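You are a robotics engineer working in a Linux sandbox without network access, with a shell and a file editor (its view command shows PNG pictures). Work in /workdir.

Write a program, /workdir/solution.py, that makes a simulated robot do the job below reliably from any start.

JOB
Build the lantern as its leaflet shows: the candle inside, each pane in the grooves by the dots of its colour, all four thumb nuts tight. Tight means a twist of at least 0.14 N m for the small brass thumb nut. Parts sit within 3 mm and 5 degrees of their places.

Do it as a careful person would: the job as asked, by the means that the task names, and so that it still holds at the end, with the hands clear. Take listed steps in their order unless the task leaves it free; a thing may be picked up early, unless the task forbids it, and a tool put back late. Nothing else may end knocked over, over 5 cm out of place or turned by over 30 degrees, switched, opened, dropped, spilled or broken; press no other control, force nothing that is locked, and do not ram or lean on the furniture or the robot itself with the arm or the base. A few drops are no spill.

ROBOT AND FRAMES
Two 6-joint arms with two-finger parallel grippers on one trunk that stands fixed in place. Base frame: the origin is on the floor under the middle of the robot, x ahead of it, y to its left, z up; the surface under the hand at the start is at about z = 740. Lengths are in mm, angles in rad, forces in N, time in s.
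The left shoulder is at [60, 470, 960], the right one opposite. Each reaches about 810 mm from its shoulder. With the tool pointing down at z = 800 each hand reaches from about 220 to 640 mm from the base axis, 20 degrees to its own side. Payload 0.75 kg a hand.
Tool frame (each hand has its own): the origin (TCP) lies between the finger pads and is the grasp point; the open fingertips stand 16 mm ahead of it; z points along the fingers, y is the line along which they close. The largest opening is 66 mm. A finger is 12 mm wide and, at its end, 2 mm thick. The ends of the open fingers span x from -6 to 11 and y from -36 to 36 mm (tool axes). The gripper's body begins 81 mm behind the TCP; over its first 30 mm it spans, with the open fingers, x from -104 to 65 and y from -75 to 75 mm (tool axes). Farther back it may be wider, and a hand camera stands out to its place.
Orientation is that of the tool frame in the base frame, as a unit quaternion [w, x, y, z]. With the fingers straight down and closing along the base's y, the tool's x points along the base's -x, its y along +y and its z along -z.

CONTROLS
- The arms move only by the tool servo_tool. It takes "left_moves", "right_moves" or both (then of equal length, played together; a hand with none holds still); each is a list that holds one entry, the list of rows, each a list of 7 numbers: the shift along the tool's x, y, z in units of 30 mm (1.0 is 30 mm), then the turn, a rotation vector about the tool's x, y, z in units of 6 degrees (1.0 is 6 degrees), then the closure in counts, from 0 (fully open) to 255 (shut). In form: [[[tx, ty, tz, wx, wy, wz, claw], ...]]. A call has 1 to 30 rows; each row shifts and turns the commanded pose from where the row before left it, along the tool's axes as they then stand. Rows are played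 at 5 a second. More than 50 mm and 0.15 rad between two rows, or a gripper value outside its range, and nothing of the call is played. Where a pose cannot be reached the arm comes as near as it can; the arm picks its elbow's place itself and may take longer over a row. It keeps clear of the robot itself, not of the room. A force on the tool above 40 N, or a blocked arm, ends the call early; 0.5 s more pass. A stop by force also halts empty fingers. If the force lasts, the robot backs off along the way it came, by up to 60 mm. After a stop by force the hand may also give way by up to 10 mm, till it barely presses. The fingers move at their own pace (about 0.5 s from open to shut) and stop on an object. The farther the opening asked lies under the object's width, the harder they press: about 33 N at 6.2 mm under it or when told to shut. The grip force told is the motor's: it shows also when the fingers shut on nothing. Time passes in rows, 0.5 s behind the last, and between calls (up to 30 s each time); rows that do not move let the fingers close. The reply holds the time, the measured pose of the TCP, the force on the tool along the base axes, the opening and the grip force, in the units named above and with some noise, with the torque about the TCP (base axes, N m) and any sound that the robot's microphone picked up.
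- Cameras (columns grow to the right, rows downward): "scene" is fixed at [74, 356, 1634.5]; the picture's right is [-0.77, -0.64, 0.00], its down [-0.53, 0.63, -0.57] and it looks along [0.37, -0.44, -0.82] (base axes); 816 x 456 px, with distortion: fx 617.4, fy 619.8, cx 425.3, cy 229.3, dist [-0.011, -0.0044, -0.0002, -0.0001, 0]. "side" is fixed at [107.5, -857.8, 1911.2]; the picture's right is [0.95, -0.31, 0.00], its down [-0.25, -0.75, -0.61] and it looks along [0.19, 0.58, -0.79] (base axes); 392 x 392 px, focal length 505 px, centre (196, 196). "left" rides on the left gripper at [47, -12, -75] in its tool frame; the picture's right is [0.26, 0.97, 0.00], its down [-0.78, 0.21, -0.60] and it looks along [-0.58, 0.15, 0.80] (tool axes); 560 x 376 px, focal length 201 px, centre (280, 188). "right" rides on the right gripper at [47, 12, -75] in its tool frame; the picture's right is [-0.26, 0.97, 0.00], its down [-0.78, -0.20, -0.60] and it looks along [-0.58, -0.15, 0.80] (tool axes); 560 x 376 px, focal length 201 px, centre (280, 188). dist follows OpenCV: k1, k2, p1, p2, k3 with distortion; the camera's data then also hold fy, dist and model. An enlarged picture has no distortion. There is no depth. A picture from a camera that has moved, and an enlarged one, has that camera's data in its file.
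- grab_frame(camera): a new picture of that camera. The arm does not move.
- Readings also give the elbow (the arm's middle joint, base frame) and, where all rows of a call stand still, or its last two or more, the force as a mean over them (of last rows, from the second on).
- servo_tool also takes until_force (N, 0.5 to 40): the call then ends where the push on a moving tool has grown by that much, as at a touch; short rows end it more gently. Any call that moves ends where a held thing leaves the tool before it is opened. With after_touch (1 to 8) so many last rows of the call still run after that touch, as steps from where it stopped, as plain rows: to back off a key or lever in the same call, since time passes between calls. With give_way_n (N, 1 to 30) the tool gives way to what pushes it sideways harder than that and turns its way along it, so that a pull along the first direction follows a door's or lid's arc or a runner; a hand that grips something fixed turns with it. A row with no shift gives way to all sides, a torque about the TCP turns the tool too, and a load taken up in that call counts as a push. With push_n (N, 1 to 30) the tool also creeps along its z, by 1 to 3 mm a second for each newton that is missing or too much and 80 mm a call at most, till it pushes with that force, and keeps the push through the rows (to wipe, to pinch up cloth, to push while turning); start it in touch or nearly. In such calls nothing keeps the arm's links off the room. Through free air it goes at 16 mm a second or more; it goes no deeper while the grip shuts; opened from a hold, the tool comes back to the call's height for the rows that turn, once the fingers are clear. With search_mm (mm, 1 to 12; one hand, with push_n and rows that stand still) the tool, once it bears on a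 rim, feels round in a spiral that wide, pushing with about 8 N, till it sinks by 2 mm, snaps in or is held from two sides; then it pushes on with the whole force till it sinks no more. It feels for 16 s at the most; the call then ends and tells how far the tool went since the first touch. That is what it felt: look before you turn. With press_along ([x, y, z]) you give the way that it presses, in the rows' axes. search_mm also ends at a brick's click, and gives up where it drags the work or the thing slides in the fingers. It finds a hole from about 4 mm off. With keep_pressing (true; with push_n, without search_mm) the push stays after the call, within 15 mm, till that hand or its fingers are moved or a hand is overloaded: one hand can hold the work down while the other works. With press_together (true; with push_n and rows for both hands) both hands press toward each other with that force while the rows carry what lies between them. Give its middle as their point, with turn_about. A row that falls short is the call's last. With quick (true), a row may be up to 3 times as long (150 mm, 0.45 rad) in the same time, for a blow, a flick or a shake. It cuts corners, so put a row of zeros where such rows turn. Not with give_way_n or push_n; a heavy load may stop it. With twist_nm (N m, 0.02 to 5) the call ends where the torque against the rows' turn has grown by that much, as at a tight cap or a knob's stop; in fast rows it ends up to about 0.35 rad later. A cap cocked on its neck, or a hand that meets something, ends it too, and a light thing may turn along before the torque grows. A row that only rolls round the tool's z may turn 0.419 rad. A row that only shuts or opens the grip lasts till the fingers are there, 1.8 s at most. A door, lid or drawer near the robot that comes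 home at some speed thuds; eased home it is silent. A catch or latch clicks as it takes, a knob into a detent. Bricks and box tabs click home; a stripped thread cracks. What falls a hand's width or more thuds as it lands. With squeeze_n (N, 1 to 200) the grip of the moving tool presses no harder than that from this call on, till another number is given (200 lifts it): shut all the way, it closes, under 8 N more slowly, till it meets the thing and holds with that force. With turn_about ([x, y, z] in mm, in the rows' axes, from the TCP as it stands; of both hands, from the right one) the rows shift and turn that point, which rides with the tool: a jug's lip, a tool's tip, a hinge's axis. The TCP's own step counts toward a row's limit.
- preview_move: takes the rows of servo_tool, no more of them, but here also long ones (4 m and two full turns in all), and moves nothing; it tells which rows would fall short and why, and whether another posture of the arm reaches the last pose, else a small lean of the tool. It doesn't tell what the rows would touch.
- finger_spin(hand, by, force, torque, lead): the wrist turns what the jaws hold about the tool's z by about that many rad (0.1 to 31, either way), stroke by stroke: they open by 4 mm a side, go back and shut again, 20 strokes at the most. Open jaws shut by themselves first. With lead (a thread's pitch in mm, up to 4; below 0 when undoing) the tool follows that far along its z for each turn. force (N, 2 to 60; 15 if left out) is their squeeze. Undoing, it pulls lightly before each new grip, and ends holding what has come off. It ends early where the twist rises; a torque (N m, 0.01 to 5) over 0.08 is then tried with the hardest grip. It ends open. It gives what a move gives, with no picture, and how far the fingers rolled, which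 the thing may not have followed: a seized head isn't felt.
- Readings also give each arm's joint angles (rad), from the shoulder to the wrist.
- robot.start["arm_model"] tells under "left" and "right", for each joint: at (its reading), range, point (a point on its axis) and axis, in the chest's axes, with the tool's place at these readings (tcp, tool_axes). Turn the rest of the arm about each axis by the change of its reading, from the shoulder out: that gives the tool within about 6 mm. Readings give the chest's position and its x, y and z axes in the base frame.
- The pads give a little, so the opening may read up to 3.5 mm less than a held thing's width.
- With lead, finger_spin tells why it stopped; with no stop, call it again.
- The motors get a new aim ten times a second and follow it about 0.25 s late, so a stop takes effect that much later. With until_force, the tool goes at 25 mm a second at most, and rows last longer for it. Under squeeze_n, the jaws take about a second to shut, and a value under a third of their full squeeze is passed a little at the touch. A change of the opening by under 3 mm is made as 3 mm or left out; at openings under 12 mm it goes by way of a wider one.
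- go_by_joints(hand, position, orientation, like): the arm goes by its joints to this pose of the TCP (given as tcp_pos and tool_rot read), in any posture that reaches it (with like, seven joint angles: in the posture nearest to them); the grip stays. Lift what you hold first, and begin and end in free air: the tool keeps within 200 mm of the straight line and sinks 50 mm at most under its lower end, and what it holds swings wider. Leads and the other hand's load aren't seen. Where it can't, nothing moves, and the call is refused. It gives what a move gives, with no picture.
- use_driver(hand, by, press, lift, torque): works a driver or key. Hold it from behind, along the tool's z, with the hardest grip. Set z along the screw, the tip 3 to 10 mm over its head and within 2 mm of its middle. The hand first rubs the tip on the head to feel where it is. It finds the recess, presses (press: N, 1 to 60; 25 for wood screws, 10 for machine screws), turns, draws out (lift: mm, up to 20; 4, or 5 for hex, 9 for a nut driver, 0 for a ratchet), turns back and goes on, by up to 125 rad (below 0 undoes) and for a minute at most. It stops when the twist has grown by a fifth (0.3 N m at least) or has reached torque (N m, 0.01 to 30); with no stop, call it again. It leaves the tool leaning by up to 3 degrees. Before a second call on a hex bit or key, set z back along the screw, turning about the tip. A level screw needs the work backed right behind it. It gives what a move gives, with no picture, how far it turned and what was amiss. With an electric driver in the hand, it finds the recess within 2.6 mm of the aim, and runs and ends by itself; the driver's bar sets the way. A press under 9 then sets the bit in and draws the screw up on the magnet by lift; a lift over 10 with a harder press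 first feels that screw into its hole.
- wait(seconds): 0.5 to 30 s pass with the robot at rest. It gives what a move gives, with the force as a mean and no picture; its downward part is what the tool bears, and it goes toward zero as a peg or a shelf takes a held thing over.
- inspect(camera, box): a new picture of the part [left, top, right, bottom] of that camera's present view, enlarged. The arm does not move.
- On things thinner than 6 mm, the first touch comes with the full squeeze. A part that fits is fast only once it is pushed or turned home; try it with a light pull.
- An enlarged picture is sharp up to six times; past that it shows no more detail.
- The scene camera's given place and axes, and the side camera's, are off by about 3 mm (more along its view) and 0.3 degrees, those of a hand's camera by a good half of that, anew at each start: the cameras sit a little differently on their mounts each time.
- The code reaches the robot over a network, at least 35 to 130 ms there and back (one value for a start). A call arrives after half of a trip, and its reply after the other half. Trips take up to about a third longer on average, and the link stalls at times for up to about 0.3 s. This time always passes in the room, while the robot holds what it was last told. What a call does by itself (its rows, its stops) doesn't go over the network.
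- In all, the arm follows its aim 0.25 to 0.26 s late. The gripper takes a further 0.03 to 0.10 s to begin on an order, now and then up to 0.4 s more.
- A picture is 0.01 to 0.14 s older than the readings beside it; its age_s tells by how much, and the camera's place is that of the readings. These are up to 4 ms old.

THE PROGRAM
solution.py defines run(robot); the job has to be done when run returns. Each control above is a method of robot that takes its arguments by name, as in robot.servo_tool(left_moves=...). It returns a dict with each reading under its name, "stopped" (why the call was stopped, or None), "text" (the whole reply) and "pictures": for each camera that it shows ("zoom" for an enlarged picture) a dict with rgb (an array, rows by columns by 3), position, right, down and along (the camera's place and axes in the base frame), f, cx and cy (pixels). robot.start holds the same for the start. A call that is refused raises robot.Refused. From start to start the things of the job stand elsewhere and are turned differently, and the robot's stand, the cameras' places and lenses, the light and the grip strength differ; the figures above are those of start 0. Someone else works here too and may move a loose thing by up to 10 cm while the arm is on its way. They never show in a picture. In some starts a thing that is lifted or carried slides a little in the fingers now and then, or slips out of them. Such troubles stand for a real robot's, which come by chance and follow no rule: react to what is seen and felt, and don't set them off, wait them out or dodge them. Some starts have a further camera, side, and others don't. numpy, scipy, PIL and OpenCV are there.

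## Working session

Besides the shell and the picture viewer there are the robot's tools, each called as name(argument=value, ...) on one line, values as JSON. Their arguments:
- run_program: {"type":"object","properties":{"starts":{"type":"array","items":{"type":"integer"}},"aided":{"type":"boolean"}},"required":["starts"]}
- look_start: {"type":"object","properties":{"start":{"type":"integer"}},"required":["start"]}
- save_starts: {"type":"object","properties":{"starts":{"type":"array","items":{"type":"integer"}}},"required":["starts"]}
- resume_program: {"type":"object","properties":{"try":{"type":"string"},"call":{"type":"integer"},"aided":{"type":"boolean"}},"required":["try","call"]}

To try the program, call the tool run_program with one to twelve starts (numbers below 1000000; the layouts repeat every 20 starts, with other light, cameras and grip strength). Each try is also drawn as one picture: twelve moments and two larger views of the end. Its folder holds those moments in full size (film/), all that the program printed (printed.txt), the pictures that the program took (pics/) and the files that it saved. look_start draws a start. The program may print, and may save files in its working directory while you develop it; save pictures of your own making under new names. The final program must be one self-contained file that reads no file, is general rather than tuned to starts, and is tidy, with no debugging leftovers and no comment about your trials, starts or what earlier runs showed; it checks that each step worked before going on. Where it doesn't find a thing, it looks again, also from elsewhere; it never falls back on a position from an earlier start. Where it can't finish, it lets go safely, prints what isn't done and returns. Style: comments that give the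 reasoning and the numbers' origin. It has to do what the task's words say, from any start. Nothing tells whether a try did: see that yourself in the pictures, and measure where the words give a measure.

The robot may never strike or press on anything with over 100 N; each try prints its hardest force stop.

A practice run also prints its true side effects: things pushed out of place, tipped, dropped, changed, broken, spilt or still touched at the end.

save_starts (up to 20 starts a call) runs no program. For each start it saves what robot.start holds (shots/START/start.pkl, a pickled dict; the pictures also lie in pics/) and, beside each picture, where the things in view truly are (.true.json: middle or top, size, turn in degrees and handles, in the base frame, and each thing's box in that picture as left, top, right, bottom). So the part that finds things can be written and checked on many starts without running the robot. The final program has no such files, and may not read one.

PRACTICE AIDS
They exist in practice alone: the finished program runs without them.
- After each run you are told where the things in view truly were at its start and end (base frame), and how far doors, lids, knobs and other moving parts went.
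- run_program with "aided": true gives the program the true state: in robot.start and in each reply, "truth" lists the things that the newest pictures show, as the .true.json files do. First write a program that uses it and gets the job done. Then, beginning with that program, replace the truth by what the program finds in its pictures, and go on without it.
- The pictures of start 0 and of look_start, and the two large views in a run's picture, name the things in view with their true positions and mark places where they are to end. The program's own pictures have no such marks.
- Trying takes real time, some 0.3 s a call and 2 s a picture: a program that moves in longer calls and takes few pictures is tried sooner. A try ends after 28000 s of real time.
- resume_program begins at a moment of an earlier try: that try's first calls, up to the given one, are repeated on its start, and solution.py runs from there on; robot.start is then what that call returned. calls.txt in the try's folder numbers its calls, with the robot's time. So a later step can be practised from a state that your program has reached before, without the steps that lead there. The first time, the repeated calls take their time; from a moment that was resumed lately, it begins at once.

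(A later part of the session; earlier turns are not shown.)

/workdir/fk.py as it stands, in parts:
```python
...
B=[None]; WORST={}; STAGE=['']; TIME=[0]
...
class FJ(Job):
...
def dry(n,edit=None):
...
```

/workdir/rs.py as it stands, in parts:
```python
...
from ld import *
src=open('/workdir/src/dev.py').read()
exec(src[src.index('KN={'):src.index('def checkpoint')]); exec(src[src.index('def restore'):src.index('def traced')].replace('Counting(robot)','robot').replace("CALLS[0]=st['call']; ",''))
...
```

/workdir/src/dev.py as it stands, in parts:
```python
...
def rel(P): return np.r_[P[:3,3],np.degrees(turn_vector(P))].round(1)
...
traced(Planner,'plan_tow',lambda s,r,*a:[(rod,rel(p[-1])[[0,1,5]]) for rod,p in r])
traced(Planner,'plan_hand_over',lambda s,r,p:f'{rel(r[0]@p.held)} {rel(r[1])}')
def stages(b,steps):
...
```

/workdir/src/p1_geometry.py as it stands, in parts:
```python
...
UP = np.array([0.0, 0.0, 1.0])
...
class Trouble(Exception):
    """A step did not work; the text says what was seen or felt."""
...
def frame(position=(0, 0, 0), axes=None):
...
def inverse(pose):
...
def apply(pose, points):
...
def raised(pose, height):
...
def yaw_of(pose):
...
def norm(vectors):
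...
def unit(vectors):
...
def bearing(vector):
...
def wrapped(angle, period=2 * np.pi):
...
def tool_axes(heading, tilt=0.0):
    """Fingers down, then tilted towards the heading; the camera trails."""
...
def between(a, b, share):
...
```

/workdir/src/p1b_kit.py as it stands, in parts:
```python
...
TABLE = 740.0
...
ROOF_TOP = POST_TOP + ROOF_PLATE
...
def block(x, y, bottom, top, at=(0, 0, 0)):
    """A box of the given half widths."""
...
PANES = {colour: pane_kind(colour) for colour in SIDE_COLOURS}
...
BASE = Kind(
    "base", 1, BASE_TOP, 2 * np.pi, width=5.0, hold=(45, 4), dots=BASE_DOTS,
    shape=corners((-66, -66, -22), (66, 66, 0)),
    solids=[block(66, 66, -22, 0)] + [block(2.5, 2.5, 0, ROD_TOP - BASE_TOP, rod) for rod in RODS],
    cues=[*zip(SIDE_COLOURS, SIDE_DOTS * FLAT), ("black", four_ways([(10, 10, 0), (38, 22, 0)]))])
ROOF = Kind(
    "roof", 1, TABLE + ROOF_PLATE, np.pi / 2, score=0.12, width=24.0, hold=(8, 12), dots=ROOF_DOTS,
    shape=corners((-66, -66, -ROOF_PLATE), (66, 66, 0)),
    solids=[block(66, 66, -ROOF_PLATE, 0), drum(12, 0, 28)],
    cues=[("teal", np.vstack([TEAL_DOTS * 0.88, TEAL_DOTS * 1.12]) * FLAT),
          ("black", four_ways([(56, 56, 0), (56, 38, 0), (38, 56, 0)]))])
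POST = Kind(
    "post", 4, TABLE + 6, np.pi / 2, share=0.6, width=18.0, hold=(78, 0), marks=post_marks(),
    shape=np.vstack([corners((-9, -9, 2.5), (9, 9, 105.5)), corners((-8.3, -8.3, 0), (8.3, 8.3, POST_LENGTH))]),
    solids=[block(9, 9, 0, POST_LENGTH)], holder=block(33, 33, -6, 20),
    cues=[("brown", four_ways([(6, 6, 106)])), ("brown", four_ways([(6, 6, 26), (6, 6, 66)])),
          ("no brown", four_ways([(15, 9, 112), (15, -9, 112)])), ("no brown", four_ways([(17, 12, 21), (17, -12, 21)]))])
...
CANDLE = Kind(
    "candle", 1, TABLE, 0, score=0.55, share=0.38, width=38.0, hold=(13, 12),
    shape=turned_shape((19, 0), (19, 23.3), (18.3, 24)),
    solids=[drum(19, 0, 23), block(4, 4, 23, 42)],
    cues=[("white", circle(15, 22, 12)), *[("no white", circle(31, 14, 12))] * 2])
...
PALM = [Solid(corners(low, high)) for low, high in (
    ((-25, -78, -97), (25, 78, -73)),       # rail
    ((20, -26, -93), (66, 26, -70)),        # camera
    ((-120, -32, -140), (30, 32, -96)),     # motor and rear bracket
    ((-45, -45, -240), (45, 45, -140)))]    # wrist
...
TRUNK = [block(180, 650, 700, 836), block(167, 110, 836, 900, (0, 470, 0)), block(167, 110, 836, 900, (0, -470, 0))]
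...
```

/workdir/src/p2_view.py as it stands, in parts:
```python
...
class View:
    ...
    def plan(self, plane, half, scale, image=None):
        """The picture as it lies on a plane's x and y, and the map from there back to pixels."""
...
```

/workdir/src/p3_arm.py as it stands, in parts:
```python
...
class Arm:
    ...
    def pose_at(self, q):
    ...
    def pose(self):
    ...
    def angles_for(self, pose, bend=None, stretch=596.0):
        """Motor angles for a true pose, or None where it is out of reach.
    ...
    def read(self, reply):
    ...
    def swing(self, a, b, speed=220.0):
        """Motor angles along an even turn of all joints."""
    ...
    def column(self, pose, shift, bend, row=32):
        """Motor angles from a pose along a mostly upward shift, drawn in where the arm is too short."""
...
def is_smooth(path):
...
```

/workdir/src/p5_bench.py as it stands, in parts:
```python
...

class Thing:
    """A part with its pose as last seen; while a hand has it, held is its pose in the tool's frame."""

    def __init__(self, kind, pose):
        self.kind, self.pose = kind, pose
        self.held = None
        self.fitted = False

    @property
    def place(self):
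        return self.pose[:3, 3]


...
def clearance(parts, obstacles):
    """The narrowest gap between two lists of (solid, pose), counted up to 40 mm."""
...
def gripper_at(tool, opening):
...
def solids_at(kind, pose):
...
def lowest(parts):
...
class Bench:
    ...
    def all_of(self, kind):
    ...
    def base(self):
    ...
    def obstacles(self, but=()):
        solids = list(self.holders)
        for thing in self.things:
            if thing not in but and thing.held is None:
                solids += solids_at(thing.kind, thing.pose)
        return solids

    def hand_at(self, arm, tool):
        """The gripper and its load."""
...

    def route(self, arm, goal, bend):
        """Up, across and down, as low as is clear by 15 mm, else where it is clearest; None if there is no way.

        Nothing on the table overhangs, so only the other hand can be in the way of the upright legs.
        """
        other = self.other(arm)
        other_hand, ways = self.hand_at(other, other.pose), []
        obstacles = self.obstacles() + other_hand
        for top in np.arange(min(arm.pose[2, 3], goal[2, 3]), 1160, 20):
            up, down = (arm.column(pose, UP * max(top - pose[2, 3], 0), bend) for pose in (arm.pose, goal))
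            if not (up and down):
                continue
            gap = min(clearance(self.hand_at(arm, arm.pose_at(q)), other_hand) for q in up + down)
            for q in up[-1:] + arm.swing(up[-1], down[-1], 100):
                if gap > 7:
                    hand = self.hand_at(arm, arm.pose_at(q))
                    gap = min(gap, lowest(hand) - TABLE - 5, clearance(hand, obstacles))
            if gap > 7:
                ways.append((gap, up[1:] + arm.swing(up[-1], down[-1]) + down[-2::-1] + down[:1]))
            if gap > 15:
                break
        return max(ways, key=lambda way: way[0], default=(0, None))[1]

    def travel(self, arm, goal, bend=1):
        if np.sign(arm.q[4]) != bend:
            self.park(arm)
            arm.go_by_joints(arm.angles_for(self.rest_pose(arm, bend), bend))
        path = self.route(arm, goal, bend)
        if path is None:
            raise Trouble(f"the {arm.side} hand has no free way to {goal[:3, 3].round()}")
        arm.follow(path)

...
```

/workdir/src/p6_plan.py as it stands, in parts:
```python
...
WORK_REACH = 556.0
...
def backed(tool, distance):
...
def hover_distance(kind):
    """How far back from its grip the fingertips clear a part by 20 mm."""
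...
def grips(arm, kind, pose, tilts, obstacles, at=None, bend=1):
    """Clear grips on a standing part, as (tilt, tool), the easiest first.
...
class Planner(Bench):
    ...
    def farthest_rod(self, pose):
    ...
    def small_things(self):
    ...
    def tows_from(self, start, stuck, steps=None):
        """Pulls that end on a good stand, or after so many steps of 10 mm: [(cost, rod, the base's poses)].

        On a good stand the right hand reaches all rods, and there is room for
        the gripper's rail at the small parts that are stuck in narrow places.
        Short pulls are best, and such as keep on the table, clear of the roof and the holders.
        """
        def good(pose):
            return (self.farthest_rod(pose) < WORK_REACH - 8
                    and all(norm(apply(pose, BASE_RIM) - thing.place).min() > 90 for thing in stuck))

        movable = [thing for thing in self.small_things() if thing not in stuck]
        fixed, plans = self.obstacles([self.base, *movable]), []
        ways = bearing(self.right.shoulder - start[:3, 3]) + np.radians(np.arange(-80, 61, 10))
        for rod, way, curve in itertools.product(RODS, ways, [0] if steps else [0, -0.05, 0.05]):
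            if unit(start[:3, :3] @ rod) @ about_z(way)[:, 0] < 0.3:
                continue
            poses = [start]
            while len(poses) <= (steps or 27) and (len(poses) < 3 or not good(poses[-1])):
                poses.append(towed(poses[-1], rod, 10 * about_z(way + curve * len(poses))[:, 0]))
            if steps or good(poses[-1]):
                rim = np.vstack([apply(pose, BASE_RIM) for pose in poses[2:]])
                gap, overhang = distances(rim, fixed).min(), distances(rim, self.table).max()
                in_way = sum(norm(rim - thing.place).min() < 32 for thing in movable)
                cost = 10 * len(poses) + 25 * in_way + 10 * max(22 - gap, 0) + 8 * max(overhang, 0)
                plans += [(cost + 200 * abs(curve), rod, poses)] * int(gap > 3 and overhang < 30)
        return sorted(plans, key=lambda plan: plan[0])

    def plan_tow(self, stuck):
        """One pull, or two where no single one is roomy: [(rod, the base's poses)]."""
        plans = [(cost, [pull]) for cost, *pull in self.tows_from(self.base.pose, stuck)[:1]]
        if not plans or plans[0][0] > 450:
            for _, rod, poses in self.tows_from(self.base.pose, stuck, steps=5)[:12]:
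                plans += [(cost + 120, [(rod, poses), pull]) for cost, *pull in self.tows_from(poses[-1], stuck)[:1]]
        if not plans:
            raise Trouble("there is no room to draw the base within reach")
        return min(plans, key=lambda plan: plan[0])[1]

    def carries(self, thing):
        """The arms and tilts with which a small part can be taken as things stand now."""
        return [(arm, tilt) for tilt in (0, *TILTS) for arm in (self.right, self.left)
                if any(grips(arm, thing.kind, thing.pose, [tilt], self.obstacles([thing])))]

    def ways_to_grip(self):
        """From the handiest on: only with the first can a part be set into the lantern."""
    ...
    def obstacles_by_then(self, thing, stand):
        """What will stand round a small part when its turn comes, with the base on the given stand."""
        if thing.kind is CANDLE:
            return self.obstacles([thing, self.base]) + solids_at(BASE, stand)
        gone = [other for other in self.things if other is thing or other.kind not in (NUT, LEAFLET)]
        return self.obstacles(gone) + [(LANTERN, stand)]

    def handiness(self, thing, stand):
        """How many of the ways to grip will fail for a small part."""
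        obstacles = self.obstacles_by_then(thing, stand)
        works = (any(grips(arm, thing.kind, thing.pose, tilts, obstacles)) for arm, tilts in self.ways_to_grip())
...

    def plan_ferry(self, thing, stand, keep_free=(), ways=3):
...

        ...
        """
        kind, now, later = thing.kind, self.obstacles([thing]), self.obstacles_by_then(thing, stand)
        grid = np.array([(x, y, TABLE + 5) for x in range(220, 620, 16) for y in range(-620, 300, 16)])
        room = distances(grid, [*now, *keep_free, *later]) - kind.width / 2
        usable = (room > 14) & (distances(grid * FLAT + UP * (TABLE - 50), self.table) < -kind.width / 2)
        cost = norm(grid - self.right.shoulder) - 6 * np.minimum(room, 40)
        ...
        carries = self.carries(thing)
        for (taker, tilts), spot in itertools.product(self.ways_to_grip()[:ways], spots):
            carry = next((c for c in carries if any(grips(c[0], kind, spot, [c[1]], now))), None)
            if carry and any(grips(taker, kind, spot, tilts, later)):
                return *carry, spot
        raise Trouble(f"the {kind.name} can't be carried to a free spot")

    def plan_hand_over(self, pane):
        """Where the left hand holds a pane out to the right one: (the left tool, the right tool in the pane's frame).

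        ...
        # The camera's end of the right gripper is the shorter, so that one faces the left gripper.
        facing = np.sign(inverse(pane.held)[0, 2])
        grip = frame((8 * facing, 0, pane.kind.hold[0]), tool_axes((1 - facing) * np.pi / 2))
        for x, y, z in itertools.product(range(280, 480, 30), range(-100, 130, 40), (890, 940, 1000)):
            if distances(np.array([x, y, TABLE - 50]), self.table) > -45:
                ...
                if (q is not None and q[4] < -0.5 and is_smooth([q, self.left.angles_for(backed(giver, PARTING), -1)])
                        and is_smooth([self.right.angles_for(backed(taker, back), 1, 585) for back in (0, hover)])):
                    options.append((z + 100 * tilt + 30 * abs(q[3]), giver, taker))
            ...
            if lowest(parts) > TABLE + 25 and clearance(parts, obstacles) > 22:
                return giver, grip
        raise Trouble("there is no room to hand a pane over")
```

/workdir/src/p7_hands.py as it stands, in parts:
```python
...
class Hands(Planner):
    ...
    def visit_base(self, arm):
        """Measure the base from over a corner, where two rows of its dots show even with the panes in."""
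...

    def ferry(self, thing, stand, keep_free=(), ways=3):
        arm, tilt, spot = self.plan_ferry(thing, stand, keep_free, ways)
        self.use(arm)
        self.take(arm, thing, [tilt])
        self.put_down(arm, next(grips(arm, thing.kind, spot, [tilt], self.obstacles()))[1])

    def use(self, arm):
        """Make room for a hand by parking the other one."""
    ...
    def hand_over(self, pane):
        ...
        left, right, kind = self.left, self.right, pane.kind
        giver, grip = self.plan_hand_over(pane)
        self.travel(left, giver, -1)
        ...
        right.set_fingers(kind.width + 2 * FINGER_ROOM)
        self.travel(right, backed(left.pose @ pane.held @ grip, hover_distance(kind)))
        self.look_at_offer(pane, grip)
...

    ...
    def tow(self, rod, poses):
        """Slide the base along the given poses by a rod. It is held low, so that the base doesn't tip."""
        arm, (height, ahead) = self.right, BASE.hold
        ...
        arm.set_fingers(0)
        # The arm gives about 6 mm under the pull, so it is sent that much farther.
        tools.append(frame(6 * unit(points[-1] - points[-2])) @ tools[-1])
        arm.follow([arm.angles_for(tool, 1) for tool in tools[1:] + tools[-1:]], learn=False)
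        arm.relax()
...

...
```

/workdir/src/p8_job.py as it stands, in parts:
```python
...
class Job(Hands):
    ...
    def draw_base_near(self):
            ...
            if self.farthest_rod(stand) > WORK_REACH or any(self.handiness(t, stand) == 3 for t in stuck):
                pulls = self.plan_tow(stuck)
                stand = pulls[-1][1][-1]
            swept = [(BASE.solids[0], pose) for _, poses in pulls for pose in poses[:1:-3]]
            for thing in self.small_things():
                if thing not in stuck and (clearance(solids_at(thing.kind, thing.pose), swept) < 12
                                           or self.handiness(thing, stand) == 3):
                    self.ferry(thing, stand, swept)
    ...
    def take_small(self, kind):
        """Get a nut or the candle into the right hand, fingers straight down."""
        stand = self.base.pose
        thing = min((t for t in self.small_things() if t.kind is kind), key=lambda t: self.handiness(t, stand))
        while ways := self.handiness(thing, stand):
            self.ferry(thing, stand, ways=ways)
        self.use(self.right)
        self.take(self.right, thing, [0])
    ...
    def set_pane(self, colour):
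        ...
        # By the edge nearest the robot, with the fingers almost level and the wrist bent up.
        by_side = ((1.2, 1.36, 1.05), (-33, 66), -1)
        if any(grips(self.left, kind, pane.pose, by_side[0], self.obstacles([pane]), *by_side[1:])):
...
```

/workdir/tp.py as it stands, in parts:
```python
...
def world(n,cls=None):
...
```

```bash
cd /workdir && cat ld.py | head -60 && cat > /tmp/d1.py <<'E'
import sys; sys.path.insert(0,'/workdir')
from fk import *
for n in (2,3,6):
    b=dry(n); L,R=b.left,b.right; pane=L.thing; 
    giver,grip=b.plan_hand_over(pane)
    goal=backed(L.pose@pane.held@grip,hover_distance(pane.kind))
    print(pane.kind.name,'left',L.pose[:3,3].round(),L.pose[:3,2].round(2),'goal',goal[:3,3].round(),goal[:3,2].round(2))
    oh=b.hand_at(L,L.pose)
    print('gap at goal',clearance(b.hand_at(R,goal),oh),'gripper only',clearance(b.hand_at(R,goal),gripper_at(L.pose,L.width)), 'right now',R.pose[:3,3].round(),clearance(b.hand_at(R,R.pose),oh))
    for top in (940,980,1020,1060,1100):
        d=R.column(goal,UP*max(top-goal[2,3],0),1)
        print(top,d and min(clearance(b.hand_at(R,R.pose_at(q)),oh) for q in d))
E
python3 /tmp/d1.py
```

```text
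import pickle,glob,sys
exec(''.join(open(f).read() for f in sorted(glob.glob('/workdir/src/p*.py'),key=lambda f:f.split('_')[0])))
np.set_printoptions(precision=2,suppress=True,linewidth=200)
def mkview(d):
    v=View.__new__(View); v.__dict__.update(d)
    if v.rgb.ndim<3: v.rgb=cv2.imdecode(v.rgb,1)
    return v
def load(run):
    D=pickle.load(open(f'/workdir/runs/{run}/log.pkl','rb'))
    for l in D['log']: l['v']=mkview(l['view'])
    return D
def tagged(D,tag): return [l['v'] for l in D['log'] if l['tag']==tag]
def mont(ims,cols,w,out='/workdir/v/a.png',labels=None):
    o=[]
    for i,im in enumerate(ims):
        if im.ndim==2: im=np.dstack([np.clip(im*255 if im.max()<=1.001 else im,0,255).astype(np.uint8)]*3)
        h=int(round(im.shape[0]*w/im.shape[1]))
        im=cv2.resize(np.ascontiguousarray(im[...,::-1]),(w,h),interpolation=cv2.INTER_AREA if w<im.shape[1] else cv2.INTER_CUBIC)
        cv2.putText(im,str(labels[i] if labels else i),(4,14),0,0.5,(0,255,255),1); o.append(im)
    H=max(i.shape[0] for i in o); o=[np.pad(i,((0,H-i.shape[0]),(0,0),(0,0))) for i in o]
    while len(o)%cols: o.append(np.zeros_like(o[0]))
    cv2.imwrite(out,np.vstack([np.hstack(o[k:k+cols]) for k in range(0,len(o),cols)]))
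def gam(im,g=0.6): return (255*(im/255.)**g).astype(np.uint8)
def tru(D,name):
    return [upright(*t['centre'],np.radians(t['yaw'])) for t in D['start']['truth'] if name in t['name'] and 'holder' not in t['name'].replace(name,'')]
def grid(flat,half,scale,step=10,col=(255,0,255)):
    im=np.ascontiguousarray(flat); ov=im.copy()
    for k in np.arange(-int(half/step)*step,half+.1,step):
        p=int(round((k+half)*scale)); cv2.line(ov,(p,0),(p,im.shape[0]),col,1); cv2.line(ov,(0,p),(im.shape[1],p),col,1)
    im=cv2.addWeighted(im,.65,ov,.35,0)
    for k in np.arange(-int(half/step)*step,half+.1,step):
        p=int(round((k+half)*scale)); cv2.putText(im,'%g'%k,(p-8,im.shape[0]-4),0,.38,(0,255,0),1); cv2.putText(im,'%g'%k,(0,p+4),0,.38,(0,255,0),1)
    return im
def draw(v,segs,col=(255,0,255),im=None,z=1):
    im=cv2.resize(v.rgb,None,fx=z,fy=z,interpolation=cv2.INTER_CUBIC) if im is None else im
    for s in segs:
        p=((v.project(s)+.5)*z-.5)*16
        cv2.polylines(im,[p.round().astype(np.int32)],False,col,1,cv2.LINE_AA,4)
    return im
def show_fit(v,P,shape,others=(),z=1,im=None,col=(255,0,255)):
    im=gam(v.rgb).copy() if im is None else im
    pts,_=outline(v,P,shape,others)
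    for p in v.project(apply(P,pts)): cv2.circle(im,tuple((p*16).round().astype(int)),14,col,-1,cv2.LINE_AA,4)
    return im
import json
def layout(n):
    th={}
    for f in glob.glob(f'/workdir/shots/{n%20}/pics/000_*.true.json'):
        for t in json.load(open(f))['things']: th[(t['name'],tuple(t['centre']))]=t
    out={}
    for t in th.values():
        for key,k in KEYS.items():
            if key in t['name'] and 'holder' not in t['name']: out.setdefault(k,[]).append(upright(*t['centre'][:2],k.level,np.radians(t['yaw'])))
    return out
KEYS={'lantern base':BASE,'lantern roof':ROOF,'grooved post':POST,'small brass thumb':NUT,'battery candle':CANDLE,**{c+' pane':k for c,k in PANES.items()}}
2 !! yellow Trouble('the right hand has no free way to [310.  20. 936.]') set_pane hand_over travel ferries 5 sim 447 cpu 22 {}
yellow pane left [292.  57. 863.] [ 0.38 -0.78 -0.5 ] goal [310.  20. 936.] [ 0. -0. -1.]
gap at goal -1.4440731402363554 gripper only -1.4440731402363554 right now [ 290. -420. 1020.] 40.0
940 -1.445496493516572
980 -1.445496493516572
1020 -1.445496493516572
1060 -1.445496493516572
1100 -1.445496493516572
3 !! green Trouble('the right hand has no free way to [364.  50. 935.]') set_pane hand_over travel ferries 3 sim 275 cpu 12 {}
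green pane left [345.  95. 867.] [ 0.67 -0.51 -0.54] goal [364.  50. 935.] [ 0.12  0.21 -0.97]
gap at goal -1.4084510671610104 gripper only -1.4084510671610104 right now [ 290. -420. 1020.] 40.0
940 -1.7583719058934832
980 -1.4009834541045052
1020 -1.4009834541045052
1060 -1.4009834541045052
1100 -1.4009834541045052
6 !! yellow Trouble('the right hand has no free way to [310.  20. 936.]') set_pane hand_over travel ferries 2 sim 378 cpu 21 {}
yellow pane left [292.  57. 863.] [ 0.38 -0.78 -0.5 ] goal [310.  20. 936.] [ 0. -0. -1.]
gap at goal -1.435811643739001 gripper only -1.435811643739001 right now [ 290. -420. 1020.] 40.0
940 -1.5456516057750633
980 -1.5456515894594105
1020 -1.5456515894594105
1060 -1.5456515894594105
1100 -1.5456515894594105
```

```bash
cd /workdir && cat > /tmp/d2.py <<'E'
import sys; sys.path.insert(0,'/workdir')
from fk import *
for n in (4,15):
    b=dry(n); arm=b.right
    stuck=[t for t in b.small_things() if not b.carries(t)]
    pulls=b.plan_tow(stuck); rod,poses=pulls[0]
    print('base',b.base.place.round(),'rod',rod,'end',poses[-1][:3,3].round(),len(pulls),len(stuck))
    height,ahead=BASE.hold
    points=[apply(pose,rod+UP*height) for pose in poses]; print(points[0].round(),points[-1].round())
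    obstacles=b.obstacles([b.base])
    for tilt in (0.25,0.4,0.55,0.7):
        row=[]
        for swerve in np.arange(-8,9)*0.2:
            axes=tool_axes(bearing(points[0]-points[-1])+swerve,tilt)
            tools=[backed(frame(p,axes),ahead) for p in points]
            stops=[(backed(tools[0],45),poses[0]),*zip(tools[::3],poses[::3]),(tools[-1],poses[-1]),(backed(tools[-1],45),poses[-1])]
            qs=[arm.angles_for(t,1) for t,_ in stops]
            if is_smooth(qs): row.append('%4.0f'%min(clearance([(s,t) for s in PALM],obstacles+solids_at(BASE,p)) for t,p in stops))
            else: row.append('  '+('S' if qs[0] is None or qs[1] is None else '-')+('E' if qs[-1] is None or qs[-2] is None else '-'))
        print(tilt,''.join(row))
E
python3 /tmp/d2.py
```

```text
4 !! towing Trouble('the right hand has no clear grip on the base') tow tow ferries 3 sim 63 cpu 19 {}
base [493.  48. 762.] rod [ 47. -47.   0.] end [483.   5. 762.] 2 1
[452.  -4. 807.] [452. -54. 807.]
0.25    2   2   2   2   2   2   2   2   2   2   2  S-  S-  S-  SE  SE  SE
0.4    4   4   4   4   4   4   4   4   4   4   4   2  S-  SE  SE  SE  SE
0.55    6  11  13  12  12  12  11  12  13  12   8   2  S-  SE  SE  SE  SE
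0.7    6  13  21  21  -E  -E  20  21  21  17   8   2  S-  SE  SE  SE  SE
15 !! towing Trouble('the right hand has no clear grip on the base') tow tow ferries 3 sim 72 cpu 6 {}
base [358.  54. 762.] rod [-47.  47.   0.] end [265. -32. 762.] 1 0
[316.   2. 807.] [219. -80. 807.]
0.25   -E  -E  -E  -E  -E  -E  -E  -E  -E  -E  -E  -E  -E  -E  -E  -E  -E
0.4   -E  -E  -E  -E  -E  -E  -E  -E  -E  -E  -E  -E  -E  -E  -E  -E  -E
0.55   SE  -E  -E  -E  -E  -E  -E  -E  -E  -E  -E  -E  -E  -E  -E  -E  -9
0.7   SE  -E  -E  -E  -E  -E  -E  -E  -E  SE  SE  -E  -E  -E  -E  -E -12
```

```bash
cd /workdir && python3 - <<'E'
import re
p=open('src/p6_plan.py').read()
old=p[p.index("    def plan_tow(self, stuck):"):p.index("    def carries(self, thing):")]
new='''    def tow_grip(self, rod, poses):
        """The right tool's poses for a pull, or None. The rod is held low, so that the base doesn't tip."""
        height, ahead = BASE.hold
        points = [apply(pose, rod + UP * height) for pose in poses]
        obstacles, options = self.obstacles([self.base]), []
        for tilt, swerve in itertools.product((0.45, 0.55, 0.7), np.arange(-6, 7) * 0.2):
            axes = tool_axes(bearing(points[0] - points[-1]) + swerve, tilt)
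            tools = [backed(frame(point, axes), ahead) for point in points]
            stops = [(backed(tools[0], 45), poses[0]), *zip(tools[::3], poses[::3]),
                     (tools[-1], poses[-1]), (backed(tools[-1], 45), poses[-1])]
            if is_smooth([self.right.angles_for(tool, 1) for tool, _ in stops]):
                gap = min(clearance([(solid, tool) for solid in PALM], obstacles + solids_at(BASE, pose))
                          for tool, pose in stops)
                options += [(min(gap, 18) - 5 * abs(swerve), tools)] * int(gap > 5)
        return max(options, key=lambda option: option[0], default=(0, None))[1]

    def plan_tow(self, stuck):
        """One pull, or two where no single one is roomy: [(rod, the base's poses)]."""
        def best(plans, count):
            return list(itertools.islice((plan for plan in plans[:40] if self.tow_grip(*plan[1:])), count))

        plans = [(cost, [pull]) for cost, *pull in best(self.tows_from(self.base.pose, stuck), 1)]
        if not plans or plans[0][0] > 450:
            for _, rod, poses in best(self.tows_from(self.base.pose, stuck, steps=5), 10):
                plans += [(cost + 120, [(rod, poses), pull])
                          for cost, *pull in best(self.tows_from(poses[-1], stuck), 1)]
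        if not plans:
            raise Trouble("there is no room to draw the base within reach")
        return min(plans, key=lambda plan: plan[0])[1]

'''
p=p.replace(old,new)
p=p.replace('''        fixed, plans = self.obstacles([self.base, *movable]), []
''','''        fixed, plans = self.obstacles([self.base, *movable]) + [(TRUNK[0], np.eye(4))], []
''')
p=p.replace('''        facing = np.sign(inverse(pane.held)[0, 2])
        grip = frame((8 * facing, 0, pane.kind.hold[0]), tool_axes((1 - facing) * np.pi / 2))
''','''        # Where the left gripper slants up, the right one grips farther off, or leans away as well.
        facing, left = np.sign(inverse(pane.held)[0, 2]), gripper_at(inverse(pane.held), pane.kind.width)
        for off, lean in ((8, 0), (12, 0), (12, 0.07), (12, 0.14)):
            grip = frame((off * facing, 0, pane.kind.hold[0]), tool_axes((1 - facing) * np.pi / 2, -lean))
            if min(clearance(gripper_at(backed(grip, back), 17), left) for back in (0, hover, 2 * hover)) > 10:
                break
''')
open('src/p6_plan.py','w').write(p)
h=open('src/p7_hands.py').read()
old=h[h.index('''        """Slide the base along the given poses by a rod.'''):h.index('''        self.use(arm)
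        self.visit_base(arm)
        if norm(self.base.place - poses[0]''')]
h=h.replace(old,'''        """Slide the base along the given poses by a rod."""
        arm, tools = self.right, self.tow_grip(rod, poses)
        if not tools:
            return
''')
h=h.replace("unit(points[-1] - points[-2])","unit((tools[-1] - tools[-2])[:3, 3])")
open('src/p7_hands.py','w').write(h)
E
(python3 fk.py 2 3 4 6 10 > /tmp/a.txt &  python3 fk.py 12 15 18 19 > /tmp/b.txt; wait); cat /tmp/a.txt /tmp/b.txt
```

```text
2 ok ferries 5 sim 691 cpu 30 {}
3 !! yellow Trouble('the right hand has no clear grip on the yellow pane') set_pane take ferries 3 sim 372 cpu 17 {}
4 !! tow Trouble('there is no room to draw the base within reach') plan_tow ferries 4 sim 132 cpu 43 {}
6 ok ferries 4 sim 670 cpu 35 {}
10 ok ferries 6 sim 705 cpu 35 {'nut2': (2, 'r', [412.0, -222.0, 795.0])}
12 ok ferries 4 sim 649 cpu 32 {}
15 !! towing Trouble('no path') tow tow follow ferries 3 sim 91 cpu 9 {}
18 ok ferries 5 sim 676 cpu 34 {}
19 !! nut1 Trouble('the right hand has no clear grip on the nut') take_small take ferries 5 sim 595 cpu 38 {}
```

```bash
cd /workdir && cat > /tmp/d3.py <<'E'
import sys; sys.path.insert(0,'/workdir')
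from fk import *
for n in range(20):
    b=world(n,FJ); s=f'{n:2d} '
    gone=[t for t in b.things if t.kind in (POST,CANDLE,BASE)]
    for c in('green','blue','yellow','red'):
        k=PANES[c]; p=b.all_of(k)[0]; gone.append(p); ob=b.obstacles(gone)
        s+=f'| {c[0]} {p.place[0]:.0f},{p.place[1]:4.0f} {np.degrees(wrapped(yaw_of(p.pose),np.pi)):3.0f} '
        s+=''.join('L' if any(grips(b.left,k,p.pose,[t],ob,(-33,66),-1)) else '.' for t in (1.36,1.2,1.05,0.9))+' '
        s+=''.join('l' if any(grips(b.left,k,p.pose,[t],ob,(-33,66),1)) else '.' for t in (1.2,1.05,0.9,0.7))+' '
        s+=''.join('R' if any(grips(b.right,k,p.pose,[t],ob,(20,93))) else '.' for t in (0,.3,.65))
    print(s)
E
python3 /tmp/d3.py
```

```text
 0 | g 468, 166  -3 .LLL llll ...| b 465, 116  -3 .LLL llll ...| y 473, 266  -3 .LLL .ll. ...| r 471, 216  -3 .LLL llll ...
 1 | g 459, 102 -11 .LLL llll ...| b 449,  53 -11 .LLL llll ...| y 479, 200 -11 .LLL lll. ...| r 469, 151 -11 .LLL llll ...
 2 | g 472, 246   3 .LLL llll ...| b 475, 196   3 .LLL llll ...| y 467, 346   3 ..LL ..l. ...| r 470, 296   3 .LLL .lll ...
 3 | g 384, 256  -5 ..LL ..ll ...| b 379, 207  -5 ..LL .lll ...| y 393, 356  -5 ...L ...l ...| r 388, 306  -5 ...L ..ll ...
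 4 | g 467, 271  24 .LLL llll ...| b 487, 225  24 .LLL llll ...| y 426, 362  24 .LLL .lll ...| r 446, 316  24 .LLL llll ...
 5 | g 503, 125  12 .LLL llll ...| b 513,  76  12 LLLL llll ...| y 481, 222  12 .LLL llll ...| r 492, 174  12 .LLL llll ...
 6 | g 441, 191 -22 .LLL .ll. ...| b 422, 145 -22 .LLL .ll. ...| y 478, 284 -22 ..LL .... ...| r 459, 238 -22 ..LL .... ...
 7 | g 519, 180   0 LLLL llll ...| b 519, 130   0 LLLL llll ...| y 519, 280   0 LLLL lll. ...| r 519, 230   0 LLLL llll ...
 8 | g 486, 223 -16 .LLL .ll. ...| b 472, 175 -16 .LLL lll. ...| y 515, 319 -16 LLLL .... ...| r 501, 271 -16 .LLL ..l. ...
 9 | g 462, 225  18 .LLL llll ...| b 477, 178  18 .LLL llll ...| y 431, 320  18 .LLL llll ...| r 446, 273  18 .LLL llll ...
10 | g 410, 234  16 ..LL .lll ...| b 423, 186  16 .LLL llll ...| y 383, 330  16 ..LL .lll ...| r 396, 282  16 ..LL .lll ...
11 | g 448,  73  16 .LLL llll ..R| b 462,  25  16 .LLL llll ..R| y 422, 169  16 .LLL llll ...| r 435, 121  16 .LLL llll ...
12 | g 407, 137  -7 ..LL .lll ...| b 401,  88  -7 ..LL .lll ...| y 420, 236  -7 .LLL .lll ...| r 414, 187  -7 .LLL llll ...
13 | g 531, 267   0 LLLL lll. ...| b 532, 217   0 LLLL llll ...| y 531, 367   0 LLLL ..l. ...| r 531, 317   0 LLLL .ll. ...
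14 | g 525, 213  15 LLLL llll ...| b 538, 164  15 LLLL llll ...| y 499, 309  15 .LLL llll ...| r 512, 261  15 LLLL llll ...
15 | g 412, 235   4 .LLL llll ...| b 415, 185   4 .LLL llll ...| y 405, 335   4 ...L ..ll ...| r 409, 285   4 .LLL .lll ...
16 | g 546,  19   8 .LLL llll ...| b 553, -30   8 .... .... ..R| y 531, 118   8 LLLL llll ...| r 538,  69   8 LLLL llll ...
17 | g 508, 180  11 LLLL llll ...| b 518, 131  11 LLLL llll ...| y 489, 279  11 .LLL llll ...| r 499, 229  11 .LLL llll ...
18 | g 464, 219  -6 .LLL llll ...| b 459, 170  -6 .LLL llll ...| y 474, 319  -6 ..LL ..l. ...| r 469, 269  -6 .LLL .ll. ...
19 | g 431, 250  12 .LLL llll ...| b 442, 201  12 .LLL llll ...| y 410, 347  12 ..LL ..ll ...| r 421, 299  12 .LLL llll ...
```

View /workdir/shots/3/pics/000_scene.png

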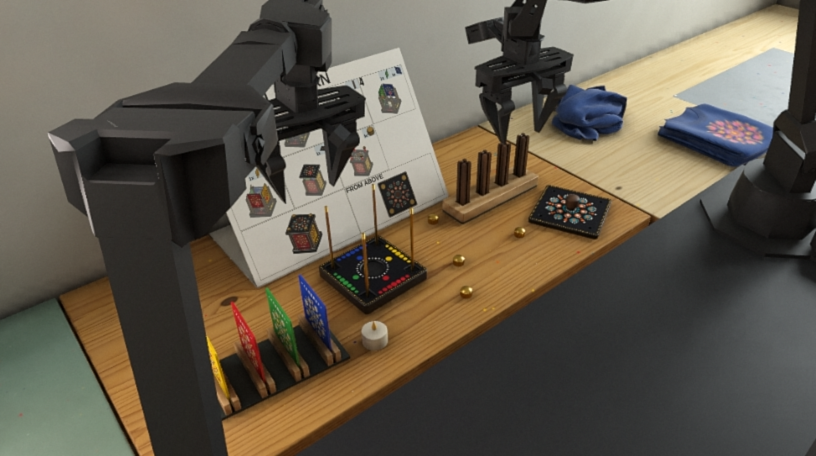

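```bash
cd /workdir && cat > /tmp/d4.py <<'E'
import sys; sys.path.insert(0,'/workdir')
from ld import *
k=PANES['red']; hover=hover_distance(k); print(hover)
for h in (66,78):
  for tilt in (1.36,1.2,1.05,.9,.75):
    left=gripper_at(frame((-33,0,h),tool_axes(0,tilt)),3); s=f'{h} {tilt}: '
    for off,lean,shift in ((8,0,0),(12,0,0),(12,0,15),(12,0,30),(12,.07,30),(12,.07,45)):
        grip=frame((off,0,93),tool_axes(0,-lean)); hv=frame((shift,0,0))@backed(grip,hover)
        s+=' %3.0f/%3.0f'%(clearance(gripper_at(grip,17),left),min(clearance(gripper_at(p,17),left) for p in (between(grip,hv,.5),hv,raised(hv,30),raised(hv,60))))
    print(s)
E
python3 /tmp/d4.py
```

```text
46.0
66 1.36:   15/ 28  17/ 31  17/ 35  17/ 40  17/ 40  17/ 40
66 1.2:   18/ 16  21/ 20  21/ 31  21/ 39  20/ 40  20/ 40
66 1.05:   11/ -1  14/  2  14/ 10  14/ 18  17/ 25  17/ 31
66 0.9:    2/-17   4/-14   4/ -5   4/  2   6/  6   6/ 11
66 0.75:  -11/-20  -7/-21  -7/-20  -7/-13  -5/-10  -5/ -5
78 1.36:   12/ 20  15/ 24  15/ 31  15/ 35  15/ 36  15/ 40
78 1.2:   13/ 17  15/ 21  15/ 31  15/ 39  15/ 39  15/ 40
78 1.05:   13/ -1  16/  2  16/ 14  16/ 21  15/ 27  15/ 34
78 0.9:   -1/-16   1/-13   1/ -3   1/  7  10/ 11  10/ 15
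78 0.75:  -17/-21 -14/-22 -14/-19 -14/ -9  -5/ -4  -5/  4
```

```bash
cd /workdir && python3 - <<'E'
p=open('src/p6_plan.py').read()
old=p[p.index('''        """Where the left hand holds a pane out'''):p.index("        for x, y, z in itertools.product(range(280")]
new='''        """Where the left hand holds a pane out: (the left tool, the right tool's hover and grip in the pane's frame).

        It is over the table, as low and as upright as is clear, and well inside the reach of both.
        """
        # The camera's end of the right gripper is the shorter, so that one faces the left gripper.
        # Where that slants up, the right one comes in along the pane's edge, or leans away as well.
        facing, left = np.sign(inverse(pane.held)[0, 2]), gripper_at(inverse(pane.held), pane.kind.width)
        for lean, shift in ((0, 0), (0, 20), (0.1, 40)):
            grip = frame((10 * facing, 0, pane.kind.hold[0]), tool_axes((1 - facing) * np.pi / 2, -lean))
            hover = frame((shift * facing, 0, 0)) @ backed(grip, hover_distance(pane.kind))
            if min(clearance(gripper_at(tool, 17), left) for tool in (grip, hover, raised(hover, 40))) > 11:
                break
        options = []
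'''
p=p.replace(old,new)
p=p.replace('''and is_smooth([self.right.angles_for(backed(taker, back), 1, 585) for back in (0, hover)])):''',
'''and is_smooth([self.right.angles_for(tool, 1, 585) for tool in (taker, giver @ pane.held @ hover)])):''')
p=p.replace("return giver, grip\n","return giver, hover, grip\n")
p=p.replace('''            tools = [backed(frame(point, axes), ahead) for point in points]
''','''            tools = [backed(frame(point, axes), ahead) for point in points]
            # The arm gives about 6 mm under the pull, so it is sent that much farther.
            tools.append(frame(6 * unit(points[-1] - points[-2])) @ tools[-1])
''')
p=p.replace('''        """What will stand round a small part when its turn comes, with the base on the given stand."""
''','''        """What will stand round a small part when its turn comes, with the base on the given stand; None means now."""
        if stand is None:
            return self.obstacles([thing])
''')
p=p.replace("def handiness(self, thing, stand):","def handiness(self, thing, stand=None):")
open('src/p6_plan.py','w').write(p)
h=open('src/p7_hands.py').read()
h=h.replace('''        # The arm gives about 6 mm under the pull, so it is sent that much farther.
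        tools.append(frame(6 * unit((tools[-1] - tools[-2])[:3, 3])) @ tools[-1])
''','')
h=h.replace("giver, grip = self.plan_hand_over(pane)","giver, hover, grip = self.plan_hand_over(pane)")
h=h.replace("self.travel(right, backed(left.pose @ pane.held @ grip, hover_distance(kind)))","self.travel(right, left.pose @ pane.held @ hover)")
h=h.replace("def ferry(self, thing, stand, keep_free=(), ways=3):","def ferry(self, thing, stand=None, keep_free=(), ways=3):")
open('src/p7_hands.py','w').write(h)
j=open('src/p8_job.py').read()
j=j.replace('''        stand = self.base.pose
        thing = min((t for t in self.small_things() if t.kind is kind), key=lambda t: self.handiness(t, stand))
        while ways := self.handiness(thing, stand):
            self.ferry(thing, stand, ways=ways)
''','''        thing = min((t for t in self.small_things() if t.kind is kind), key=self.handiness)
        while ways := self.handiness(thing):
            self.ferry(thing, ways=ways)
''')
j=j.replace("((1.2, 1.36, 1.05), (-33, 66), -1)","((1.2, 1.36, 1.05, 0.92), (-33, 74), -1)")
open('src/p8_job.py','w').write(j)
d=open('src/dev.py').read()
d=d.replace("{rel(r[0]@p.held)} {rel(r[1])}'","{rel(r[0]@p.held)} {rel(r[1])} {rel(r[2])}'")
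open('src/dev.py','w').write(d)
E
cat > /tmp/d2.py <<'E'
import sys; sys.path.insert(0,'/workdir')
from fk import *
pt=Planner.plan_tow
def f(s,stuck):
    print('base',s.base.place.round(),round(yaw_of(s.base.pose),2),'stuck',[(t.kind.name,t.place.round()) for t in stuck],'small',[t.place[:2].round() for t in s.small_things()],s.farthest_rod(s.base.pose))
    P=s.tows_from(s.base.pose,stuck); print(len(P),[(round(c),r[:2],len(p),p[-1][:2,3].round(),bool(s.tow_grip(r,p))) for c,r,p in P[:6]])
    r=pt(s,stuck); print('->',[(rod,p[-1][:2,3].round()) for rod,p in r]); return r
Planner.plan_tow=f
dry(4)
E
(python3 /tmp/d2.py > /tmp/a.txt &  python3 fk.py 3 15 19 > /tmp/b.txt; wait); cat /tmp/a.txt /tmp/b.txt
```

```text
base [493.  48. 762.] -1.45 stuck [('nut', array([ 545., -125.,  740.]))] small [array([367.,  95.]), array([468., -72.]), array([348., -85.]), array([378.,  36.]), array([ 545., -125.])] 741.5742759384467
1 [(606, array([ 47., -47.]), 23, array([ 381., -129.]), True)]
-> [(array([47., 47.,  0.]), array([517.,   9.])), (array([ 47., -47.,   0.]), array([ 383., -116.]))]
base [519.   3. 762.] -1.6 stuck [('nut', array([ 545., -125.,  740.]))] small [array([367.,  95.]), array([ 428., -204.]), array([ 476., -204.]), array([348.,  36.]), array([ 545., -125.])] 725.697648902567
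2 [(468, array([ 47., -47.]), 20, array([ 385., -121.]), True), (564, array([ 47., -47.]), 20, array([ 385., -132.]), True)]
-> [(array([ 47., -47.,   0.]), array([ 385., -121.]))]
base [ 382. -127.  762.] -1.52 stuck [('nut', array([ 476., -204.,  740.])), ('nut', array([ 545., -125.,  740.]))] small [array([367.,  95.]), array([428.,  84.]), array([ 476., -204.]), array([348.,  36.]), array([ 545., -125.])] 537.4100940739602
0 []
4 !! tow Trouble('there is no room to draw the base within reach') f plan_tow ferries 4 sim 132 cpu 45 {}
3 ok ferries 5 sim 686 cpu 30 {}
15 ok ferries 5 sim 696 cpu 39 {}
19 ok ferries 8 sim 750 cpu 47 {'nut2': (-1, 'r', [295.0, -188.0, 796.0])}
```

```bash
cd /workdir && python3 - <<'E'
p=open('src/p6_plan.py').read()
p=p.replace('''        kind, now, later = thing.kind, self.obstacles([thing]), self.obstacles_by_then(thing, stand)
''','''        kind, now, later = thing.kind, self.obstacles([thing]), self.obstacles_by_then(thing, stand)
        if stand is not None:       # a pull ends up to a centimetre off its plan
            later += [(block(76, 76, -22, 142), stand)]
''')
p=p.replace('''        if not plans:
            raise Trouble("there is no room to draw the base within reach")
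        return min(plans, key=lambda plan: plan[0])[1]
''','''        return min(plans, key=lambda plan: plan[0], default=(0, []))[1]
''')
p=p.replace('"""One pull, or two where no single one is roomy: [(rod, the base\'s poses)]."""','"""One pull, or two where no single one is roomy: [(rod, the base\'s poses)]; empty if there is no way."""')
open('src/p6_plan.py','w').write(p)
j=open('src/p8_job.py').read()
j=j.replace('''                pulls = self.plan_tow(stuck)
                stand = pulls[-1][1][-1]
''','''                pulls = self.plan_tow(stuck)
            if pulls:
                stand = pulls[-1][1][-1]
            elif self.farthest_rod(stand) > WORK_REACH:
                break
''')
open('src/p8_job.py','w').write(j)
E
(python3 fk.py 4 0 1 2 5 6 7 8 9 10 > /tmp/a.txt &  python3 fk.py 19 3 11 12 13 14 15 16 17 18 > /tmp/b.txt; wait); cat /tmp/a.txt /tmp/b.txt
```

```text
4 !! tow Trouble("the nut can't be carried to a free spot") ferry ferry plan_ferry ferries 1 sim 0 cpu 12 {}
0 ok ferries 3 sim 651 cpu 34 {}
1 ok ferries 3 sim 639 cpu 30 {}
2 ok ferries 5 sim 673 cpu 32 {}
5 ok ferries 2 sim 617 cpu 23 {'nut3': (-1, 'r', [480.0, -229.0, 795.0])}
6 ok ferries 4 sim 670 cpu 35 {}
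7 ok ferries 5 sim 677 cpu 23 {}
8 ok ferries 6 sim 682 cpu 23 {}
9 ok ferries 5 sim 695 cpu 49 {}
10 ok ferries 8 sim 733 cpu 53 {'nut1': (2, 'r', [412.0, -222.0, 795.0])}
19 ok ferries 8 sim 750 cpu 47 {'nut1': (-1, 'r', [295.0, -188.0, 796.0]), 'nut3': (-1, 'r', [411.0, -222.0, 799.0])}
3 ok ferries 5 sim 682 cpu 30 {}
11 ok ferries 4 sim 653 cpu 36 {}
12 ok ferries 3 sim 631 cpu 33 {}
13 !! tow Trouble("the nut can't be carried to a free spot") ferry ferry plan_ferry ferries 4 sim 66 cpu 49 {}
14 ok ferries 7 sim 767 cpu 42 {}
15 ok ferries 5 sim 696 cpu 38 {}
16 ok ferries 5 sim 638 cpu 23 {'nut1': (2, 'r', [524.0, -346.0, 795.0]), 'nut2': (0, 'r', [423.0, -336.0, 773.0])}
17 ok ferries 6 sim 710 cpu 35 {}
18 !! yellow Trouble('the left hand has no free way to [ 470.  290. 1030.]') set_pane use park travel ferries 4 sim 423 cpu 23 {}
```

```bash
cd /workdir && cat > /tmp/d5.py <<'E'
import sys; sys.path.insert(0,'/workdir')
import fk
from fk import *
ck=fk.check
def check(arm,path):
    b=B[0]
    if STAGE[0].startswith('nut'):
      for q in path:
        tool=arm.pose_at(q)
        for i,s in enumerate(PALM):
            for t in b.things:
                g=clearance([(s,tool)],solids_at(t.kind,t.pose)) if t.held is None else 40
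                if g<2: print(STAGE[0],[f.name for f in traceback.extract_stack()[-6:-2]],i,t.kind.name,round(g,1),tool[:3,3].round(),tool[:3,2].round(2))
fk.check=check
dry(5)
b=B[0]
fk.check=ck
b=dry(18); L,R=b.arms
print(L.pose[:3,3].round(),L.pose[:3,2].round(2),R.pose[:3,3].round(),clearance(b.hand_at(L,L.pose),b.hand_at(R,R.pose)))
for top in range(900,1100,30):
    up=L.column(L.pose,UP*max(top-L.pose[2,3],0),-1); print(top,up and min(clearance(b.hand_at(L,L.pose_at(q)),b.hand_at(R,R.pose)) for q in up))
E
python3 /tmp/d5.py
```

```text
nut3 ['ferry', 'ferry', 'take', 'rise'] 0 roof 1.9 [ 480. -229.  773.] [-0.19 -0.04 -0.98]
nut3 ['ferry', 'ferry', 'take', 'rise'] 0 roof -0.2 [ 480. -229.  786.] [-0.19 -0.04 -0.98]
nut3 ['ferry', 'ferry', 'take', 'rise'] 0 roof -1.4 [ 480. -229.  795.] [-0.19 -0.04 -0.98]
nut3 ['ferry', 'ferry', 'take', 'rise'] 0 roof -0.1 [ 480. -229.  800.] [-0.19 -0.04 -0.98]
nut3 ['ferry', 'ferry', 'take', 'rise'] 0 roof -0.1 [ 480. -229.  800.] [-0.19 -0.04 -0.98]
5 ok ferries 2 sim 617 cpu 22 {}
18 !! yellow Trouble('the left hand has no free way to [ 470.  290. 1030.]') set_pane use park travel ferries 4 sim 423 cpu 23 {}
[201.  62. 913.] [ 0.81 -0.31 -0.5 ] [310.  20. 890.] 40.0
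900 40.0
930 34.041838667090005
960 28.15672169031089
990 28.464473754176183
1020 28.562876565878156
1050 28.275905017992855
1080 28.714847318144578
```

```bash
cd /workdir && python3 - <<'E'
p=open('src/p5_bench.py').read()
old=p[p.index("    def route(self, arm, goal, bend):"):p.index("    def travel(self, arm, goal, bend=1):")]
new='''    def route(self, arm, goal, bend, waist=0):
        """Up, across and down, as low as is clear by 15 mm, else where it is clearest; None if there is no way.

        Nothing on the table overhangs, so only the other hand can be in the way of the upright legs.
        The waist turns along with the other joints (0), before them (1) or after them (-1).
        """
        other = self.other(arm)
        other_hand, ways = self.hand_at(other, other.pose), []
        obstacles = self.obstacles() + other_hand
        for top in np.arange(min(arm.pose[2, 3], goal[2, 3]), 1160, 20):
            up, down = (arm.column(pose, UP * max(top - pose[2, 3], 0), bend) for pose in (arm.pose, goal))
            if not (up and down):
                continue
            first, last = (up[-1], down[-1])[::waist or 1]
            stops = [up[-1], *[np.r_[last[0], first[1:]]] * abs(waist), down[-1]]
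            legs = list(zip(stops, stops[1:]))
            gap = min(clearance(self.hand_at(arm, arm.pose_at(q)), other_hand) for q in up + down)
            for q in up[-1:] + [q for leg in legs for q in arm.swing(*leg, 100)]:
                if gap > 7:
                    hand = self.hand_at(arm, arm.pose_at(q))
                    gap = min(gap, lowest(hand) - TABLE - 5, clearance(hand, obstacles))
            if gap > 7:
                ways.append((gap, up[1:] + [q for leg in legs for q in arm.swing(*leg)] + down[-2::-1] + down[:1]))
            if gap > 15:
                break
        return max(ways, key=lambda way: way[0], default=(0, None))[1]

'''
p=p.replace(old,new)
p=p.replace("        path = self.route(arm, goal, bend)\n","        path = self.route(arm, goal, bend) or self.route(arm, goal, bend, 1) or self.route(arm, goal, bend, -1)\n")
p=p.replace('''                solids += solids_at(thing.kind, thing.pose)
        return solids''','''                solids += solids_at(thing.kind, thing.pose)
                solids += [(UNDER_ROOF, thing.pose)] * (thing.kind is ROOF and thing.fitted)
        return solids''')
p=p.replace('''class Thing:''','''UNDER_ROOF = block(66, 66, TABLE - ROOF_TOP, 0)     # no room for a hand, which has to rise from wherever it is


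class Thing:''')
open('src/p5_bench.py','w').write(p)
p=open('src/p6_plan.py').read()
p=p.replace('''        if stand is not None:       # a pull ends up to a centimetre off its plan
            later += [(block(76, 76, -22, 142), stand)]
''','')
p=p.replace('''        for (taker, tilts), spot in itertools.product(self.ways_to_grip()[:ways], spots):
            carry = next((c for c in carries if any(grips(c[0], kind, spot, [c[1]], now))), None)
            if carry and any(grips(taker, kind, spot, tilts, later)):
                return *carry, spot
''','''        # A pull ends up to a centimetre off its plan, so a spot with that much to spare goes first.
        spare = [] if stand is None else [[(block(76, 76, -22, 142), stand)]]
        for more, (taker, tilts), spot in itertools.product(spare + [[]], self.ways_to_grip()[:ways], spots):
            if any(grips(taker, kind, spot, tilts, later + more)):
                for carrier, tilt in carries:
                    if any(grips(carrier, kind, spot, [tilt], now)):
                        return carrier, tilt, spot
''')
open('src/p6_plan.py','w').write(p)
E
(python3 fk.py 4 5 16 10 > /tmp/a.txt &  python3 fk.py 19 13 18 > /tmp/b.txt; wait); cat /tmp/a.txt /tmp/b.txt
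```

```text
4 ok ferries 8 sim 777 cpu 38 {}
5 ok ferries 2 sim 618 cpu 23 {}
16 ok ferries 5 sim 643 cpu 24 {}
10 ok ferries 8 sim 735 cpu 42 {}
19 ok ferries 8 sim 758 cpu 47 {}
13 ok ferries 9 sim 807 cpu 69 {}
18 !! yellow Trouble('the left hand has no free way to [ 470.  290. 1030.]') set_pane use park travel ferries 4 sim 423 cpu 24 {}
```

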